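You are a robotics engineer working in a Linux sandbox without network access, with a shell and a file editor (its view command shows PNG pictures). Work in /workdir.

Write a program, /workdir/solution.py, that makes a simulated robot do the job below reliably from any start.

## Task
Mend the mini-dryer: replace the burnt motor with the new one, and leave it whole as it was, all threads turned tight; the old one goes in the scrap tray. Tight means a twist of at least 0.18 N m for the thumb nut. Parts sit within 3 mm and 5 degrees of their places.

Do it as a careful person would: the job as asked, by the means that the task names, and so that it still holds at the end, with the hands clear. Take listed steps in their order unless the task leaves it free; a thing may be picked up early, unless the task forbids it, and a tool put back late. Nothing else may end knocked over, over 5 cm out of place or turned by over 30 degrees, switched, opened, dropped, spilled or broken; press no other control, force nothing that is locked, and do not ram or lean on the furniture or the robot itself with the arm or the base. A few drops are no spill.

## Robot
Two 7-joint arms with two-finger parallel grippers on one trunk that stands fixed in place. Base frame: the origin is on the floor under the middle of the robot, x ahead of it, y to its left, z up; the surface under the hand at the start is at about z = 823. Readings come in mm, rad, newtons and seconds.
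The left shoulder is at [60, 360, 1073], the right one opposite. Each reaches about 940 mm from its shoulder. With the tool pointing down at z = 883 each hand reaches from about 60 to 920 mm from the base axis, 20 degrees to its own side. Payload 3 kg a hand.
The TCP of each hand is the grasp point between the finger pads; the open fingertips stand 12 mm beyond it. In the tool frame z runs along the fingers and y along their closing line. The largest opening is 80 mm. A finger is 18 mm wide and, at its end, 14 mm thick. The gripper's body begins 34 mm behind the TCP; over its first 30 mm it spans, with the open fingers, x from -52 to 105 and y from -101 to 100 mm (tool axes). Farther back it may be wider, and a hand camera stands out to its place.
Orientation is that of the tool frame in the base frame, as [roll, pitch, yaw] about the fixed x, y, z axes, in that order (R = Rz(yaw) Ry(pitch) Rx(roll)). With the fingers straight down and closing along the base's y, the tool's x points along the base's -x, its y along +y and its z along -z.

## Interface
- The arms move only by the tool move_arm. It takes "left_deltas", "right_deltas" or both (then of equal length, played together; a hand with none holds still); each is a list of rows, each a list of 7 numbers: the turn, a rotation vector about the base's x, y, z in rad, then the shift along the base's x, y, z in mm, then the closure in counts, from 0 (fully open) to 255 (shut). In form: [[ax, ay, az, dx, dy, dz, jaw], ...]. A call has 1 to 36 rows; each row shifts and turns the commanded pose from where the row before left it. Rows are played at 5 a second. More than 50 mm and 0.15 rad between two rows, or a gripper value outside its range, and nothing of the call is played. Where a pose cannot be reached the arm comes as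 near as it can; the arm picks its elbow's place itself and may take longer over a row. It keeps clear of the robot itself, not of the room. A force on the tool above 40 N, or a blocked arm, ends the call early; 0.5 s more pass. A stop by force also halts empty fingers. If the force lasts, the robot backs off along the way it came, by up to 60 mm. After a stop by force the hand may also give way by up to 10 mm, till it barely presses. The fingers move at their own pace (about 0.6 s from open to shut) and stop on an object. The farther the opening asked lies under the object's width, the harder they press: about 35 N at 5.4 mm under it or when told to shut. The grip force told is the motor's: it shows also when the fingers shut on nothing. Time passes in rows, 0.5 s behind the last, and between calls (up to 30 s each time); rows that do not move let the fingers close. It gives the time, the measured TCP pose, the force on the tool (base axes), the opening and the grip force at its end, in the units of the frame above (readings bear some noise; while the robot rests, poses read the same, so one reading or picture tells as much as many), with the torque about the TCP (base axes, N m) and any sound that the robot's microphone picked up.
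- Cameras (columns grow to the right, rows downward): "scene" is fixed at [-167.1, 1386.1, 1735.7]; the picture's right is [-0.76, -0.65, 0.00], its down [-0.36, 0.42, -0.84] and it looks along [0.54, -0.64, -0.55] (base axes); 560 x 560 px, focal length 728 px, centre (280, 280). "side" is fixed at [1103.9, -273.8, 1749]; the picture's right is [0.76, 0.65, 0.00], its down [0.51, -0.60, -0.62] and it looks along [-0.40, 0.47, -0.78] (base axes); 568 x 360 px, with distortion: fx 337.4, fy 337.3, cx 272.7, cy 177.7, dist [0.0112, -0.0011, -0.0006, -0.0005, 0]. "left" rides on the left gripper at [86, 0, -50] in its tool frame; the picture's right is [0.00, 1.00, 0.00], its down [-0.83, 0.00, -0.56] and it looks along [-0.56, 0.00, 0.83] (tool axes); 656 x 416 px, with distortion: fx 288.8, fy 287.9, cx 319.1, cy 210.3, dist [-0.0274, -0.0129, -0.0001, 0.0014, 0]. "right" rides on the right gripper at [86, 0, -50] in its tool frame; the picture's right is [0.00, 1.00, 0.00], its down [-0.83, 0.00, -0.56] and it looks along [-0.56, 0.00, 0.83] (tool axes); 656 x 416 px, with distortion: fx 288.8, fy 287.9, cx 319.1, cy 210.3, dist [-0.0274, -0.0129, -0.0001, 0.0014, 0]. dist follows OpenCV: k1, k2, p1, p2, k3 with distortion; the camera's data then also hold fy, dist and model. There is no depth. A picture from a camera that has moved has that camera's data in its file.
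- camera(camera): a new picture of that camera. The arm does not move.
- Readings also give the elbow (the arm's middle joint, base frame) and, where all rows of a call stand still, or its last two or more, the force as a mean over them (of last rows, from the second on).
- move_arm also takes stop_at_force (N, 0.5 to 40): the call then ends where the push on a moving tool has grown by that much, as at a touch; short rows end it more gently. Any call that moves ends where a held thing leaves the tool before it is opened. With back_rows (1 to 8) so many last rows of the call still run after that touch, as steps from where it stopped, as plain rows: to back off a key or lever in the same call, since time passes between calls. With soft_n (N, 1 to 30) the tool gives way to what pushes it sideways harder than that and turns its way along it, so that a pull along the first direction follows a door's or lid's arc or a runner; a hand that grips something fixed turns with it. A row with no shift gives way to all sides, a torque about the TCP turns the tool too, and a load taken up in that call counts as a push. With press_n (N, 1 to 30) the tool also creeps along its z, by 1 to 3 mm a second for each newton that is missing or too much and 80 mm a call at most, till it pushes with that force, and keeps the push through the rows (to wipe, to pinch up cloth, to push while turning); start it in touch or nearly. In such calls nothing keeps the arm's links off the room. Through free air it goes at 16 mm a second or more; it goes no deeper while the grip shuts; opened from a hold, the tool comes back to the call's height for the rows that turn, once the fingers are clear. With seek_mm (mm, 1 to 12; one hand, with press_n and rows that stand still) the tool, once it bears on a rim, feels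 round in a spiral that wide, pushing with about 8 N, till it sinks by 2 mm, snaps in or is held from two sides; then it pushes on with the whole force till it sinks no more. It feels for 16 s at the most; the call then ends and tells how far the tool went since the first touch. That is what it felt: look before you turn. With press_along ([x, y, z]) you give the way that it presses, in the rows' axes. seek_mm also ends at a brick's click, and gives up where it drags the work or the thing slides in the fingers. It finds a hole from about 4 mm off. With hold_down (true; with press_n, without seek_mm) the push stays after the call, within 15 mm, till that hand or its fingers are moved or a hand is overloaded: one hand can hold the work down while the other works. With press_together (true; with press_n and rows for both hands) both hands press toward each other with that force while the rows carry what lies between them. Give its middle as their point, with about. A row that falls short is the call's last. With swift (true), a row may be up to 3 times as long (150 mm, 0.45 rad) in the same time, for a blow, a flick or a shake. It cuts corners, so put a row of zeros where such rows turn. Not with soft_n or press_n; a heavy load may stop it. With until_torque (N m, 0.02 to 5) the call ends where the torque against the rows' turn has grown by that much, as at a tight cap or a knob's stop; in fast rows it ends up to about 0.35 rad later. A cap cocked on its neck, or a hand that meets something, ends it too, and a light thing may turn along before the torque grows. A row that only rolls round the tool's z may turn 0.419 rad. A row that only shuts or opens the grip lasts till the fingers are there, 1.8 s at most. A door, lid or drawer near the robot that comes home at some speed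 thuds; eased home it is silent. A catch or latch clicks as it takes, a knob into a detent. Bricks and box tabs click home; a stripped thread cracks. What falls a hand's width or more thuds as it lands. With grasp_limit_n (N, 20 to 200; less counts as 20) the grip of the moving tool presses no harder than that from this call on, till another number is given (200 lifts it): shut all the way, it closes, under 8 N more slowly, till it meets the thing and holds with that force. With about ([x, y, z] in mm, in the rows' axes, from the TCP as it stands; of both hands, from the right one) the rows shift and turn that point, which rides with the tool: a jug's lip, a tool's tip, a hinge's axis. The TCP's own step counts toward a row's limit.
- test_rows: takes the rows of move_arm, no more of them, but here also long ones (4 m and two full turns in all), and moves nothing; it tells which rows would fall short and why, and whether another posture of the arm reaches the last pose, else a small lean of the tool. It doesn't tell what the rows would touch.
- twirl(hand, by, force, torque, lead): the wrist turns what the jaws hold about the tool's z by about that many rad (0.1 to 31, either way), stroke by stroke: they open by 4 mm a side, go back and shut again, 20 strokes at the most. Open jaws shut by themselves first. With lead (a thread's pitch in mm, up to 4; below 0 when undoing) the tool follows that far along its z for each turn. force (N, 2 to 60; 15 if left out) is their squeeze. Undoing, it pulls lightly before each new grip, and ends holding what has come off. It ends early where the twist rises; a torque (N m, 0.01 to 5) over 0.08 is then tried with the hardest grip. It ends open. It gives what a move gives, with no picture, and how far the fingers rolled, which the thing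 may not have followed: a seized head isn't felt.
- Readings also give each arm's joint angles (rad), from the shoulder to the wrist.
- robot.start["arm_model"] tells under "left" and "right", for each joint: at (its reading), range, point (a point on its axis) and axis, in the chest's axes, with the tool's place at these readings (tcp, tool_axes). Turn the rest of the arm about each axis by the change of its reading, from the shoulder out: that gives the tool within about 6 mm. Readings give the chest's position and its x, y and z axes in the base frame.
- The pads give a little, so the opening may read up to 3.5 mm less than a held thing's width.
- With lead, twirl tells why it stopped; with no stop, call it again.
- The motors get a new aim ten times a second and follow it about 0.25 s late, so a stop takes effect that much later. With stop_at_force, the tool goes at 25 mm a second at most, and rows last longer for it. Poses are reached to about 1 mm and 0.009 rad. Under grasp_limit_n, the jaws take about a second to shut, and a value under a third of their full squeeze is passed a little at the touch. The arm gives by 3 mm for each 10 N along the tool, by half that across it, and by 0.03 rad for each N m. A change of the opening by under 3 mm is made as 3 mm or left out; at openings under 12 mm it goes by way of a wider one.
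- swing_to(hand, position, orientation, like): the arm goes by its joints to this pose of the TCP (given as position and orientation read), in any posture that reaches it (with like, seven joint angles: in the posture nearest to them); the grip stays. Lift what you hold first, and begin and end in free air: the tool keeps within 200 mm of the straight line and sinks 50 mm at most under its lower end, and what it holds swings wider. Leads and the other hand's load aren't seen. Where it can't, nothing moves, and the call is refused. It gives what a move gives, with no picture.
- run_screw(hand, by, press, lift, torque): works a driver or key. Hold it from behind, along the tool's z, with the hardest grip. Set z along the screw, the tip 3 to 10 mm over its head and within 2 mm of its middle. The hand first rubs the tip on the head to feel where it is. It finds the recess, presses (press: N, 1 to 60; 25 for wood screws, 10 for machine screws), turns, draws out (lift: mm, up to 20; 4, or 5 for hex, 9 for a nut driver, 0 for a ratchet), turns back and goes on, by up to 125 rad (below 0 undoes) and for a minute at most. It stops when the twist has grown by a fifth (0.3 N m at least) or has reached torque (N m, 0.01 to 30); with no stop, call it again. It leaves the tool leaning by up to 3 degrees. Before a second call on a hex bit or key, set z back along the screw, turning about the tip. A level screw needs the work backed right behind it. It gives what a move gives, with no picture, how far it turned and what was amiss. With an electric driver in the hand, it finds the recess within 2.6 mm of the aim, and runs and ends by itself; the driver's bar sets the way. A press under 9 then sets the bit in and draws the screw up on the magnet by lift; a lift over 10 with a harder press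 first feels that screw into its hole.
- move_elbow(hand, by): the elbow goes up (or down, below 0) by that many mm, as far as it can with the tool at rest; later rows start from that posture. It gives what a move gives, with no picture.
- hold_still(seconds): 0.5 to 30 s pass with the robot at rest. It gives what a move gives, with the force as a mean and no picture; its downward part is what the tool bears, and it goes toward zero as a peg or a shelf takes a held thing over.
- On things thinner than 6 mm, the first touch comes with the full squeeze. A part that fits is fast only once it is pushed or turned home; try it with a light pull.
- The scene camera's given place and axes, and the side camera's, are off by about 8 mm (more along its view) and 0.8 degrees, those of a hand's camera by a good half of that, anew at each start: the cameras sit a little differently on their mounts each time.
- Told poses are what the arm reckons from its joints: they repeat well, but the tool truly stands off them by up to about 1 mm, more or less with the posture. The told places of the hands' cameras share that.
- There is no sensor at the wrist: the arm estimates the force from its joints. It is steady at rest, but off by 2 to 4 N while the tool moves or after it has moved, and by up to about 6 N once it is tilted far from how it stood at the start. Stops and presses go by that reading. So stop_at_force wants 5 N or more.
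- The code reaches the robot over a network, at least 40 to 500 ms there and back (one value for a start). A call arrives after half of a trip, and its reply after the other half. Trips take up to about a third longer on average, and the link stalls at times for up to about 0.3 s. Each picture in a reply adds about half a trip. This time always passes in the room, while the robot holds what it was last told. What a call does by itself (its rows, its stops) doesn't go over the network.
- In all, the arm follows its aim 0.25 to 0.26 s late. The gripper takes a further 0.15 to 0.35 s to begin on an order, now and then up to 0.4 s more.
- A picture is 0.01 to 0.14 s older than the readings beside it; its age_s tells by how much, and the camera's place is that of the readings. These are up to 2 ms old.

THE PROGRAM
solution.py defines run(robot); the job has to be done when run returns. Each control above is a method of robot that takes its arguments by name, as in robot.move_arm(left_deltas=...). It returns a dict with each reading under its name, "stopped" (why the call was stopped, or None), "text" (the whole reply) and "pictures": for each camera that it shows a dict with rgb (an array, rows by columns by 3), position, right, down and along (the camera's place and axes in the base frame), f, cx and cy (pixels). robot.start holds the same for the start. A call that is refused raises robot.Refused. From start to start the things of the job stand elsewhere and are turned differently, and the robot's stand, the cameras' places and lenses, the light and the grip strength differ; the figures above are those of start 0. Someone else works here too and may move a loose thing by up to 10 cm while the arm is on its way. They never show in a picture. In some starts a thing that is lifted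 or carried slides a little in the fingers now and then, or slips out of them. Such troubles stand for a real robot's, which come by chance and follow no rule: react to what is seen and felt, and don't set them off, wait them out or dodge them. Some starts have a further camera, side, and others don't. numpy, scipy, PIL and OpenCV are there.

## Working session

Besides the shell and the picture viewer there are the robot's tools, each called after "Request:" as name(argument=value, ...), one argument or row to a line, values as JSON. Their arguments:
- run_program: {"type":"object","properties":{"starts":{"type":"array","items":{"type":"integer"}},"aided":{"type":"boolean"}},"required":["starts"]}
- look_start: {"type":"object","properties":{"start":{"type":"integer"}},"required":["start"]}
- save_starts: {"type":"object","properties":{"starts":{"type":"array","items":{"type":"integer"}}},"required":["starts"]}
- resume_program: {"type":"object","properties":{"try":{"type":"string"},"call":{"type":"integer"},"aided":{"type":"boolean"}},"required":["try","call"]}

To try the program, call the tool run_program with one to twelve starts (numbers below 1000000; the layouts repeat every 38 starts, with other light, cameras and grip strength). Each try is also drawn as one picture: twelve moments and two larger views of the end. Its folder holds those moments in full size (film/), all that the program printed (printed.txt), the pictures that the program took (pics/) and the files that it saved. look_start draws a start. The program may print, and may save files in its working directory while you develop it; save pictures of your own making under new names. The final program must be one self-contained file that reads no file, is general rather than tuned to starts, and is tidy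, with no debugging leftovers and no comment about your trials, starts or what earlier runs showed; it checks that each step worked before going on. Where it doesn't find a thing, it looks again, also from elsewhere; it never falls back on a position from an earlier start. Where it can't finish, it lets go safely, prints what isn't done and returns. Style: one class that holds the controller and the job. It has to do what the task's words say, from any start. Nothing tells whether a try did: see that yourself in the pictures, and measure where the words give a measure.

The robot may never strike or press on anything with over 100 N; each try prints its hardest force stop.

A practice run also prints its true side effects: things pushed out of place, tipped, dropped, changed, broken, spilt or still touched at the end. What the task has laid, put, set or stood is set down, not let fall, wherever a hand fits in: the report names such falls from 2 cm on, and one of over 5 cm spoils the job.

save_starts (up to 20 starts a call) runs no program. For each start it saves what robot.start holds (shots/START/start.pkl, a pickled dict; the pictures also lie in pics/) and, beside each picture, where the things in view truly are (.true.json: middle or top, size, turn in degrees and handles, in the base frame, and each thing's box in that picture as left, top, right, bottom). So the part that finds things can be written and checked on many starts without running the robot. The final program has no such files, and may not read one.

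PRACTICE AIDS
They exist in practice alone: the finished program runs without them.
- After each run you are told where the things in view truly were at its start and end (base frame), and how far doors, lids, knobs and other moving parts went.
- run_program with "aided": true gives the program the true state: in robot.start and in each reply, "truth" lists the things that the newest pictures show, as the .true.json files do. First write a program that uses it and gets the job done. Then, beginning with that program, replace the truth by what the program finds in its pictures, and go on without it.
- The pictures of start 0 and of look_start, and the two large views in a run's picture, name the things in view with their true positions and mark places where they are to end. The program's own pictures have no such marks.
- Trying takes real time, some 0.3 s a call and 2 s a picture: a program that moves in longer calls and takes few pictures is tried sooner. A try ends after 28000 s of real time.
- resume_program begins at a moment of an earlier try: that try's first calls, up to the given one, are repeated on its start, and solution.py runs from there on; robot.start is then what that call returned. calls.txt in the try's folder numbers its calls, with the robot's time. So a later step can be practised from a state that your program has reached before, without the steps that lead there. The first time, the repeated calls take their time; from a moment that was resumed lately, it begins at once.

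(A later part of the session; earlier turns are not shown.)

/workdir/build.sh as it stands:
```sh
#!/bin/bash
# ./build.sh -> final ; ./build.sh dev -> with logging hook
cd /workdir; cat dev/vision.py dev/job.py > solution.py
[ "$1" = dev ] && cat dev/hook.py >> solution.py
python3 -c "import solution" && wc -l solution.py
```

```bash
cd /workdir && cat dev/vision.py
```

```text
"""Replace the burnt motor of the mini-dryer.

The left hand undoes the two thumb nuts, lays them, the grille and the air filter on free bench, lifts the
burnt motor out and builds the dryer up again round the new one. The right hand takes the burnt motor on
to the scrap tray where the left one cannot reach it. Everything is found with the hand cameras, which are
first calibrated on the dots of the grille.

Lengths are in mm, angles in rad. A pose is a 4 x 4 matrix in the base frame; that of a part has its origin
in the middle of the part's foot and z along its axis.
"""
from collections import namedtuple
from functools import partial

import cv2
import numpy as np
from numpy.linalg import inv, norm
from scipy import ndimage, optimize, spatial, stats
from scipy.spatial.transform import Rotation

DEG = np.pi / 180
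UP, LEVEL = np.array([0.0, 0.0, 1.0]), np.array([1.0, 1.0, 0.0])

# The dryer, the spare part's board and the scrap tray. Heights count from the bench.
MOTOR_SEAT, MOTOR_COLLAR, FILTER_SEAT, BOSS_TOP, GRILLE_SEAT = 35.0, 47.0, 85.0, 107.0, 105.0
RIM_TOP, PLATE_TOP, NUT_ON_THREAD, STUD_TIP = 111.5, 117.0, 123.0, 129.7
STUD_OFFSET, THREAD_PITCH = 74.0, 1.0
BOARD_TOP, TRAY_FLOOR, TRAY_RIM, TRAY_SIDE = 8.0, 4.0, 30.0, 140.0
DOT_RINGS = ((23.0, 14), (33.0, 20), (43.0, 26), (52.0, 32))
DOT_HEIGHT = PLATE_TOP - GRILLE_SEAT
DOTS = np.array([[radius * np.cos(angle), radius * np.sin(angle), DOT_HEIGHT]
                 for radius, count in DOT_RINGS for angle in np.arange(count) * 2 * np.pi / count])


def arc(radius, height, count, span=2 * np.pi):
    """Outline points (radius, height, angle from the camera's side, 0) on a level circle."""
    return [(radius, height, span * ((i + 0.5) / count - 0.5), 0) for i in range(count)]


def flanks(radius, low, high, count):
    """Outline points (radius, height, 0, side) on the two upright edges of a cylinder's silhouette."""
    return [(radius, height, 0, side) for height in np.linspace(low, high, count) for side in (-1, 1)]


# edges and colours: what a picture shows of it. levels: the heights its foot may rest at, its seat first.
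# grip: the TCP's height over its foot. width, opening, squeeze: the jaws on it, before it, and their most force.
# radius and span: the bench it takes, all round and, with the fingers, along their closing line.
Part = namedtuple("Part", "name edges colours levels grip width opening radius span squeeze",
                  defaults=((0,), 0, 0, 0, 0, 0, 200))
NUT_EDGES = arc(12.3, 19.1, 36) + arc(13.6, 3.8, 24, 2.4) + flanks(13.6, 6, 16, 5)
MOTOR_EDGES = (arc(13, 70, 24) + arc(11.2, 72, 12) + arc(26.3, 47.7, 28, 4.6) + arc(24.3, 50, 10, 3)
               + arc(13, 50, 8, 2.4) + arc(25.6, 0, 12, 2) + flanks(13, 54, 66, 3) + flanks(26.3, 8, 42, 5))
NUTS = [Part(name, NUT_EDGES, {"yellow": arc(8, 19, 8) + arc(13.5, 9, 8, 2)}, (PLATE_TOP, NUT_ON_THREAD, 0),
             grip=15, width=27, opening=46, radius=14, span=38) for name in ("first thumb nut", "second thumb nut")]
GRILLE = Part("intake grille", None, None, (GRILLE_SEAT, 0), grip=28, width=30, opening=50, radius=59, span=86)
FILTER = Part("air filter", arc(29, 22, 48) + arc(13.9, 22, 28) + arc(29, 0, 12, 2),
              {"amber": arc(18, 22, 10) + arc(25, 22, 14)}, (FILTER_SEAT, BOSS_TOP, 0),
              grip=17, width=58, opening=68, radius=29, span=50, squeeze=20)
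OLD_MOTOR = Part("burnt motor", MOTOR_EDGES, {"grey": arc(6, 72, 6), "dark": arc(19.5, 50, 16, 4)},
                 (MOTOR_SEAT, MOTOR_COLLAR, TRAY_FLOOR, 0), grip=65, width=26, opening=48, radius=27, span=30)
NEW_MOTOR = OLD_MOTOR._replace(name="new motor", colours={"grey": arc(6, 72, 6), "copper": arc(19.5, 50, 16, 4)},
                               levels=(MOTOR_SEAT, MOTOR_COLLAR, BOARD_TOP, 0))
HOUSING = Part("dryer", arc(59, RIM_TOP, 72) + arc(54.7, RIM_TOP, 96), {"purple": arc(57, RIM_TOP, 36)},
               grip=125, opening=50)
STUD = Part("stud", arc(2, STUD_TIP, 16) + arc(3, STUD_TIP - 1.5, 16) + flanks(3, 118, 127, 8), {})


# ------------------------------------------------------------------------------------------------ poses

def upright(position, yaw=0.0):
    pose = np.eye(4)
    pose[:3, :3] = Rotation.from_euler("z", yaw).as_matrix()
    pose[:3, 3] = position
    return pose


def tool_pose(position, yaw, lean=0.0):
    """Fingers down, the camera looking toward yaw; lean tips the fingers that way too."""
    pose = upright(position)
    pose[:3, :3] = Rotation.from_euler("yz", [np.pi - lean, yaw]).as_matrix()
    return pose


def place_of(pose):
    return pose[:3, 3].copy()


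def yaw_of(pose):
    return np.arctan2(-pose[0, 1], pose[1, 1])


def tilt_of(pose):
    return np.arccos(np.clip(pose[2, 2], -1, 1))


def lean_of(pose):
    return np.arcsin(pose[:3, 2] @ heading(yaw_of(pose)))


def heading(yaw):
    return np.array([np.cos(yaw), np.sin(yaw), 0.0])


def wrapped(angle, period=2 * np.pi):
    return (angle + period / 2) % period - period / 2


def shifted(pose, shift, turn=(0, 0, 0)):
    """The pose shifted along the base's axes and turned, by a rotation vector, about its own origin."""
    moved = pose.copy()
    moved[:3, :3] = Rotation.from_rotvec(turn).as_matrix() @ pose[:3, :3]
    moved[:3, 3] += shift
    return moved


def at_height(pose, z):
    return shifted(pose, UP * (z - pose[2, 3]))


def transformed(pose, points):
    return np.asarray(points, float) @ pose[:3, :3].T + pose[:3, 3]


def square_grid(half, step):
    """Level offsets (n, n, 3) round a middle."""
    line = np.arange(-round(half / step), round(half / step) + 1) * float(step)
    return np.stack(np.meshgrid(line, line, [0.0], indexing="ij"), -1)[:, :, 0]


# --------------------------------------------------------------------------------------------- pictures

View = namedtuple("View", "pose lens distortion light edges colours")


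def tones(rgb):
    """Log red over green, log green over blue and log brightness: the first two ignore exposure and shade."""
    red, green, blue = np.moveaxis(np.log(np.asarray(rgb, np.float32) + 4), -1, 0)
    return np.stack([red - green, green - blue, (red + green + blue) / 3], -1)


def wood_tone(rgb):
    """The commonest brown of a picture of the bench. All colours are judged against it."""
    pixels = tones(cv2.blur(rgb, (5, 5)))[::4, ::4].reshape(-1, 3)
    pixels = pixels[(pixels[:, 0] > 0.13) & (pixels[:, 0] < 0.7) & (pixels[:, 1] > 0.36)]
    tone = np.median(pixels, axis=0)
    for _ in range(6):
        tone = pixels[norm(pixels[:, :2] - tone[:2], axis=1) < 0.12].mean(axis=0)
    return tone


def remounted(pose, mount):
    """A camera's told pose corrected by its mount error: a shift and a rotation vector in its own axes."""
    return pose @ shifted(np.eye(4), mount[:3], mount[3:])


def make_view(picture, mount, wood):
    rgb = np.ascontiguousarray(picture["rgb"], np.float32)
    pose = upright(picture["position"])
    pose[:3, :3] = np.transpose([picture["right"], picture["down"], picture["along"]])
    lens = np.array([[picture["f"], 0, picture["cx"]], [0, picture.get("fy", picture["f"]), picture["cy"]], [0, 0, 1]])
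    features = tones(rgb + 8) * np.float32([1.2, 1.0, 1.5])
    across, down = (ndimage.gaussian_filter(features, (0.9, 0.9, 0), order=o) for o in ((0, 1, 0), (1, 0, 0)))
    edges = np.stack([(across * across).sum(2), (across * down).sum(2), (down * down).sum(2)], -1)
    red, yellow, light = np.moveaxis(tones(cv2.GaussianBlur(rgb, (0, 0), 0.9)) - wood, -1, 0)
    grey = (np.abs(red + 0.28) < 0.16) & (np.abs(yellow + 0.48) < 0.18)
    colours = {
        "wood": (np.abs(red - 0.02) < 0.11) & (np.abs(yellow - 0.03) < 0.2) & (light > -1.0),
        "yellow": (yellow - 2 * red > 0.45) & (red < -0.04) & (red > -0.42),
        "amber": (np.abs(red - 0.02) < 0.13) & (yellow + 0.3 * light > 0.17),
        "purple": (np.abs(red - 0.15) < 0.33) & (yellow < -0.72),
        "red": (red > 0.25) & (np.abs(yellow + 0.5) < 0.2),
        "grey": grey,
        "dark": (red < -0.04) & (np.abs(yellow + 0.45) < 0.22) & (light < 0.1),
        "copper": ndimage.maximum_filter((red > 0.02) & (yellow > -0.35), 9) & ndimage.maximum_filter(red < -0.12, 9),
    }
    return View(remounted(pose, mount), lens, np.array(picture.get("dist", np.zeros(5)), float),
                features[..., 2] / 1.5, edges, colours)


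def project(view, points):
    """Pixels of base-frame points; far outside the picture for those that the lens cannot see."""
    local = (np.asarray(points, float) - view.pose[:3, 3]) @ view.pose[:3, :3]
    depth = np.maximum(local[..., 2], 1e-3)
    x, y = local[..., 0] / depth, local[..., 1] / depth
    k1, k2, p1, p2, k3 = view.distortion
    square = x * x + y * y
    gain = 1 + square * (k1 + square * (k2 + square * k3))
    bent = np.stack([x * gain + 2 * p1 * x * y + p2 * (square + 2 * x * x),
                     y * gain + 2 * p2 * x * y + p1 * (square + 2 * y * y)], -1)
    return np.where((square < 2.6)[..., None], bent * np.diag(view.lens)[:2] + view.lens[:2, 2], -100.0)


def unproject(view, pixels, z):
    """Where the rays of these pixels meet the level z."""
    flat = cv2.undistortPoints(np.array(pixels, float).reshape(-1, 1, 2), view.lens, view.distortion)[:, 0]
    rays = np.c_[flat, np.ones(len(flat))] @ view.pose[:3, :3].T
    return place_of(view.pose) + rays * ((z - view.pose[2, 3]) / rays[:, 2:])


def sample(image, pixels):
    """The image's values at any array of pixels, zero outside it."""
    flat = pixels.reshape(-1, 2).astype(np.float32)
    padded = np.resize(flat, (len(flat) // 256 + 1, 256, 2))
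    values = cv2.remap(np.asarray(image, np.float32), padded, None, cv2.INTER_LINEAR)
    return values.reshape(-1, *image.shape[2:])[:len(flat)].reshape(pixels.shape[:-1] + image.shape[2:])


# ------------------------------------------------------------------------------------------ round parts

SEEN = 0.25  # the edge score from which a part counts as seen


def outline(view, model, places, axes):
    """Points and tangents (places, points, 3) of a round part's model as this camera faces it."""
    radius, height, angle, side = np.transpose(model)
    eye = (place_of(view.pose) - places) @ axes
    grazing = np.arccos(np.minimum(radius / (norm(eye[:, :2], axis=1, keepdims=True) + 1e-6), 1))
    angle = np.arctan2(eye[:, 1:2], eye[:, :1]) + angle + side * grazing
    cos, sin = np.cos(angle), np.sin(angle)
    points = np.stack([radius * cos, radius * sin, np.broadcast_to(height, cos.shape)], -1)
    tangents = np.where((side != 0)[:, None], UP, np.stack([-sin, cos, 0 * cos], -1))
    return points @ axes.T + places[:, None], tangents @ axes.T


def edge_score(views, part, places, axes=np.eye(3)):
    """For each place, how well the pictures' edges run along the part's outline: 0 by chance, 1 at best."""
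    total = 0
    for view in views:
        points, tangents = outline(view, part.edges, places, axes)
        pixels = project(view, points)
        along = project(view, points + 0.1 * tangents) - pixels
        u, v = np.moveaxis(along / (norm(along, axis=-1, keepdims=True) + 1e-9), -1, 0)
        uu, uv, vv = np.moveaxis(sample(view.edges, pixels), -1, 0)
        lengthwise = np.abs(uu * u * u + 2 * uv * u * v + vv * v * v)
        crosswise = np.abs(uu + vv - lengthwise)
        total = total + ((np.sqrt(crosswise) - np.sqrt(lengthwise)) / (np.sqrt(uu + vv) + 0.1)).mean(axis=1)
    return total / len(views)


def colour_score(views, part, places, axes=np.eye(3)):
    """For each place, the share of its points that show the right colour, of the colour that fares worst."""
    shares = [np.mean([sample(view.colours[colour], project(view, outline(view, model, places, axes)[0])).mean(axis=1)
                       for view in views], axis=0) for colour, model in part.colours.items()]
    return np.min(shares + [np.ones(len(places))], axis=0)


def climb(score, count, step):
    """The offsets near zero at which the score is highest, and that score."""
    simplex = np.r_[np.zeros((1, count)), np.eye(count) * step]
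    best = optimize.minimize(lambda offsets: -score(offsets), simplex[0], method="Nelder-Mead",
                             options={"initial_simplex": simplex, "xatol": 0.02, "fatol": 1e-4})
    return best.x, -best.fun


def find_round(views, part, guess, spread, avoid=()):
    """Pose and edge score of an upright round part at the height of the guess; None, 0 if its colours are not there."""
    step = 1.5 if spread > 20 else 0.6
    places = guess + square_grid(spread, step).reshape(-1, 3)
    for other in avoid:
        places = places[norm(places - other, axis=1) > 20]
    colour = colour_score(views, part, places)
    likely = np.argsort(-colour)[:6000]
    likely = likely[colour[likely] > 0.4]
    if not len(likely):
        return None, 0.0
    start = places[likely[np.argmax(edge_score(views, part, places[likely]) + 0.1 * colour[likely])]]
    shift, score = climb(lambda xy: edge_score(views, part, (start + [*xy, 0])[None])[0], 2, step / 2)
    return upright(start + [*shift, 0]), score


def find_held(view, part, tool, in_hand):
    """A held round part's pose in the tool's frame, allowing for a slide down the pads, and its edge score."""
    def slid(down, degrees):
        return shifted(np.eye(4), down * UP, [0, degrees * DEG, 0]) @ in_hand

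    def score(slide):
        pose = tool @ slid(*slide)
        return edge_score([view], part, place_of(pose)[None], pose[:3, :3])[0] - 0.02 * min(abs(slide[1]), 3)

    start = max((np.array([down, degrees]) for down in np.arange(-3, 14, 0.5) for degrees in range(-14, 15, 2)), key=score)
    change, best = climb(lambda offsets: score(start + offsets), 2, 0.3)
    return slid(*(start + change)), best


def find_studs(views, housing, spread):
    """The housing's pose, turned by up to spread and refined to fit rim and studs, and the studs' edge score."""
    def studs(centre, yaws):
        arms = STUD_OFFSET * np.array([heading(yaw) for yaw in yaws])
        return (edge_score(views, STUD, centre + arms) + edge_score(views, STUD, centre - arms)) / 2

    def whole(offsets):
        centre = place_of(housing) + [*offsets[:2], 0]
        return studs(centre, [yaw + offsets[2] / STUD_OFFSET])[0] + edge_score(views, HOUSING, centre[None])[0]

    turns = yaw_of(housing) + np.arange(-spread, spread, 0.25 * DEG)
    yaw = turns[np.argmax(studs(place_of(housing), turns))]
    best, _ = climb(whole, 3, 0.3)
    pose = upright(place_of(housing) + [*best[:2], 0], yaw + best[2] / STUD_OFFSET)
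    return pose, studs(place_of(pose), [yaw_of(pose)])[0]


# ----------------------------------------------------------------------------------------------- grille

def bright_spots(view, pose, half):
    """Dot-sized bright spots in the plane of the plate of a grille at this pose, in that grille's x and y."""
    step = 0.5
    grid = square_grid(half, step) + UP * DOT_HEIGHT
    plate = sample(view.light, project(view, transformed(pose, grid)))
    spots = ndimage.gaussian_filter(plate, 1.5 / step) - ndimage.gaussian_filter(plate, 3 / step)
    peaks = (spots == ndimage.maximum_filter(spots, 11)) & (spots > 0.035) & (ndimage.minimum_filter(plate, 25) > 0)
    i, j = np.array(np.nonzero(peaks[1:-1, 1:-1])) + 1

    def vertex(before, after):
        return 0.5 * (before - after) / (before + after - 2 * spots[i, j] - 1e-9)

    return grid[i, j, :2] + step * np.c_[vertex(spots[i - 1, j], spots[i + 1, j]), vertex(spots[i, j - 1], spots[i, j + 1])]


def match_dots(view, guess, spread, scales=(1.0,)):
    """The grille's dots that the view shows near the guessed pose, as (model points, pixels), or None."""
    spots = bright_spots(view, guess, spread + 62)
    if len(spots) < 14:
        return None
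    tree = spatial.cKDTree(spots)
    centres = square_grid(spread, 1.5)[..., :2].reshape(-1, 2)
    radii = spatial.distance.cdist(centres, spots)
    profile = np.arange(0, 60, 0.25)
    votes = np.r_[sum(np.exp(-(profile - radius) ** 2 / 3) for radius, _ in DOT_RINGS) - 0.3, 0]
    turned = (DOTS[:, 0] + 1j * DOTS[:, 1]) * np.exp(1j * np.arange(-90, 90) * DEG)[:, None]
    best_fit, expected = 0, None
    for scale in scales:
        ring_votes = votes[np.minimum(radii * (4 / scale), len(profile)).astype(int)].sum(axis=1)
        for centre in centres[np.argsort(-ring_votes)[:6]]:
            trials = centre + scale * np.stack([turned.real, turned.imag], -1)
            fit = np.exp(-tree.query(trials)[0] ** 2 / 4).sum(axis=1)
            if fit.max() > best_fit:
                best_fit, expected = fit.max(), trials[fit.argmax()]
    if expected is None:
        return None
    for tolerance in (2.5, 1.5, 0.7):
        distance, nearest = tree.query(expected)
        matched = distance < tolerance
        mapping = cv2.findHomography(DOTS[matched, :2], spots[nearest[matched]])[0] if matched.sum() >= 14 else None
        if mapping is None:
            return None
        expected = cv2.perspectiveTransform(DOTS[None, :, :2], mapping)[0]
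    seen = np.c_[spots[nearest[matched]], DOTS[matched, 2]]
    return DOTS[matched], project(view, transformed(guess, seen))


def find_grille(view, guess, spread, scales=(1.0,)):
    """The grille's pose from its dots, turned by less than a quarter turn from the guess, or None."""
    dots = match_dots(view, guess, spread, scales)
    if dots is None:
        return None

    def misses(change):
        pose = shifted(guess, change[:3], change[3:])
        return (project(view, transformed(pose, dots[0])) - dots[1]).ravel()

    level = optimize.least_squares(lambda q: misses(np.r_[q[:3], 0, 0, q[3]]), np.zeros(4), x_scale="jac").x
    level = np.r_[level[:3], 0, 0, level[3]]
    free = optimize.least_squares(misses, level, x_scale="jac").x
    change = free if norm(free[3:5]) > 1.2 * DEG else level
    return shifted(guess, change[:3], change[3:]) if np.median(np.abs(misses(change))) < 0.5 else None


def fit_mount(sightings, grille):
    """A camera's mount error and the level grille's pose, from (view, dots) taken from several sides."""
    mount_spread = np.array([5.0] * 3 + [0.5 * DEG] * 3)
    arm_spread = np.array([0.3] * 3 + [0.001] * 3)

    def misses(values):
        pose = shifted(grille, values[6:9], UP * values[9])
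        parts = [values[:6] / mount_spread]
        for (view, (points, pixels)), arm_error in zip(sightings, values[10:].reshape(-1, 6)):
            true_view = view._replace(pose=remounted(view.pose, values[:6] + arm_error))
            parts += [(project(true_view, transformed(pose, points)) - pixels).ravel() / 0.3, arm_error / arm_spread]
        return np.concatenate(parts)

    best = optimize.least_squares(misses, np.zeros(10 + 6 * len(sightings)), loss="soft_l1", x_scale="jac").x
    return best[:6], shifted(grille, best[6:9], UP * best[9])


def nut_pairs(view, bench):
    """Rough grille poses: midway between two yellow blobs that lie like the dryer's nuts."""
    _, _, sizes, centres = cv2.connectedComponentsWithStats(view.colours["yellow"].astype(np.uint8))
    blobs = centres[1:][sizes[1:, cv2.CC_STAT_AREA] > 60]
    nuts = unproject(view, blobs, bench + PLATE_TOP + 10) if len(blobs) else []
    return [at_height(upright((a + b) / 2, np.arctan2(*(a - b)[1::-1])), bench + GRILLE_SEAT)
            for i, a in enumerate(nuts) for b in nuts[:i] if abs(norm(a - b) - 2 * STUD_OFFSET) < 20]


# --------------------------------------------------------------------------------------- bench and tray

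MAP_STEP = 4.0
MAP_CELLS = np.stack(np.meshgrid(np.arange(300, 1150, MAP_STEP), np.arange(-700, 900, MAP_STEP), [0.0],
                                 indexing="ij"), -1)[:, :, 0]
MAP_LEVELS = np.array([0, 20, 45, 70, 95, 125, 165])
TALL = 3  # the level of things that are in the way of a hand at the bench


def seen_as(view, colours, z):
    """The map's cells at the level z behind which the view shows one of these colours, the fingers aside."""
    mask = np.any([view.colours[colour] for colour in colours], axis=0)
    return sample(mask[:int(0.75 * len(mask))], project(view, MAP_CELLS + UP * z)) > 0.5


def blobs_on_map(mask):
    """The cells (n, 2) of each patch of a map, the largest first."""
    labels, _ = ndimage.label(mask)
    sizes = np.bincount(labels.ravel())[1:]
    return [MAP_CELLS[labels == label + 1, :2] for label in np.argsort(-sizes)[:4]]


def purple_things(view, bench):
    """Places on the bench where something purple of about the dryer's size stands."""
    patches = blobs_on_map(ndimage.binary_opening(seen_as(view, ["purple"], bench + 80)))
    return [np.r_[cells.mean(axis=0), bench] for cells in patches if len(cells) * MAP_STEP ** 2 > 600]


def find_tray(view, bench):
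    """The pose of the floor of the red, square scrap tray, or None."""
    footprint = seen_as(view, ["red"], bench + TRAY_FLOOR) & seen_as(view, ["red"], bench + TRAY_RIM)
    for cells in blobs_on_map(ndimage.binary_opening(footprint)):
        centre, sides, angle = cv2.minAreaRect(cells.astype(np.float32))
        if np.abs(np.array(sides) - TRAY_SIDE).max() < 22 and len(cells) * MAP_STEP ** 2 > 0.7 * TRAY_SIDE ** 2:
            return upright([*centre, bench + TRAY_FLOOR], angle * DEG)
    return None


def free_space(views, bench):
    """For each level, the cells that are empty: some camera saw bare bench through them or beneath them.

    The lowest level is the bare bench itself. Its front edge is taken only from cameras that stood behind
    that edge, since the bench's front has the colour of its top.
    """
    def cleared(colours, level):
        seen = np.any([seen_as(view, colours, bench + level) for view in views], axis=0)
        return ndimage.binary_closing(ndimage.binary_opening(seen), iterations=2)

    x, y = MAP_CELLS[..., 0], MAP_CELLS[..., 1]
    wood = cleared(["wood"], 0)
    labels, _ = ndimage.label(ndimage.binary_opening(wood, iterations=3))
    top = (labels > 0) & (np.bincount(labels.ravel())[labels] * MAP_STEP ** 2 > 20000)
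    top &= np.any([seen_as(view, ["wood"], bench) & (x < view.pose[0, 3] + 15) for view in views], axis=0)
    columns = top.any(axis=0) & (np.abs(y[0]) < 600)
    if columns.sum() < 50:
        return None
    slope, front = stats.siegelslopes(x[top.argmax(axis=0), 0][columns], y[0, columns])
    depth = x - front - slope * y
    above = [cleared(["wood", "red"] if level > TRAY_RIM else ["wood"], level) | (depth < 12) for level in MAP_LEVELS[1:]]
    return np.logical_or.accumulate([wood & (depth > 8)] + above)


def disc(centre, radius):
    return norm(MAP_CELLS[..., :2] - centre[:2], axis=-1) < radius


def margin_map(free):
    """For each cell, how far it lies inside the free area; negative outside."""
    return (ndimage.distance_transform_edt(free) - ndimage.distance_transform_edt(~free)) * MAP_STEP


def cell_of(points):
    index = np.round((np.asarray(points)[..., :2] - MAP_CELLS[0, 0, :2]) / MAP_STEP).astype(int)
    index = np.clip(index, 0, np.array(MAP_CELLS.shape[:2]) - 1)
    return index[..., 0], index[..., 1]
```

```bash
cd /workdir && sed -n 383,410p dev/job.py && ./build.sh dev && nproc && free -g
```

```text
    def look_from(self, hand, pose, over=TRAVEL_HEIGHT):
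        self.retire(OTHER[hand])
        self.travel(hand, pose, over)
        self.call(hand, "hold_still", seconds=0.8)
        return make_view(self.robot.camera(camera=hand)["pictures"][hand], self.mount[hand], self.wood[hand])

    def where(self, part):
        return self.loose.get(part.name, self.seat(part))

    def recognise(self, views, part, guess, spread):
        """A part's pose near the guess and how well it fits the views; None, 0 if it is not there."""
        if part is GRILLE:
            poses = [pose for view in views if (pose := find_grille(view, guess, spread)) is not None]
            return (poses[-1], 1.0) if poses else (None, 0.0)
        twins = [place_of(self.where(nut)) for nut in NUTS if part in NUTS and nut is not part]
        pose, score = find_round(views, part, place_of(guess), spread, twins)
        if score < SEEN:
            return None, 0.0
        pose = upright(place_of(pose), yaw_of(guess))
        return (find_studs(views, pose, min(2 * spread, 90) * DEG)[0] if part is HOUSING else pose), score

    def note(self, part, pose):
        """Keeps where a part was seen; if it is in the dryer, where the dryer then stands."""
        if part.name in self.loose:
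            self.loose[part.name] = pose
        else:
            shift = (place_of(pose) - place_of(self.seat(part))) * LEVEL
            self.housing = upright(place_of(self.housing) + shift, yaw_of(pose))
1204 solution.py
2
               total        used        free      shared  buff/cache   available
Mem:               3           0           3           0           0           3
Swap:              0           0           0
```

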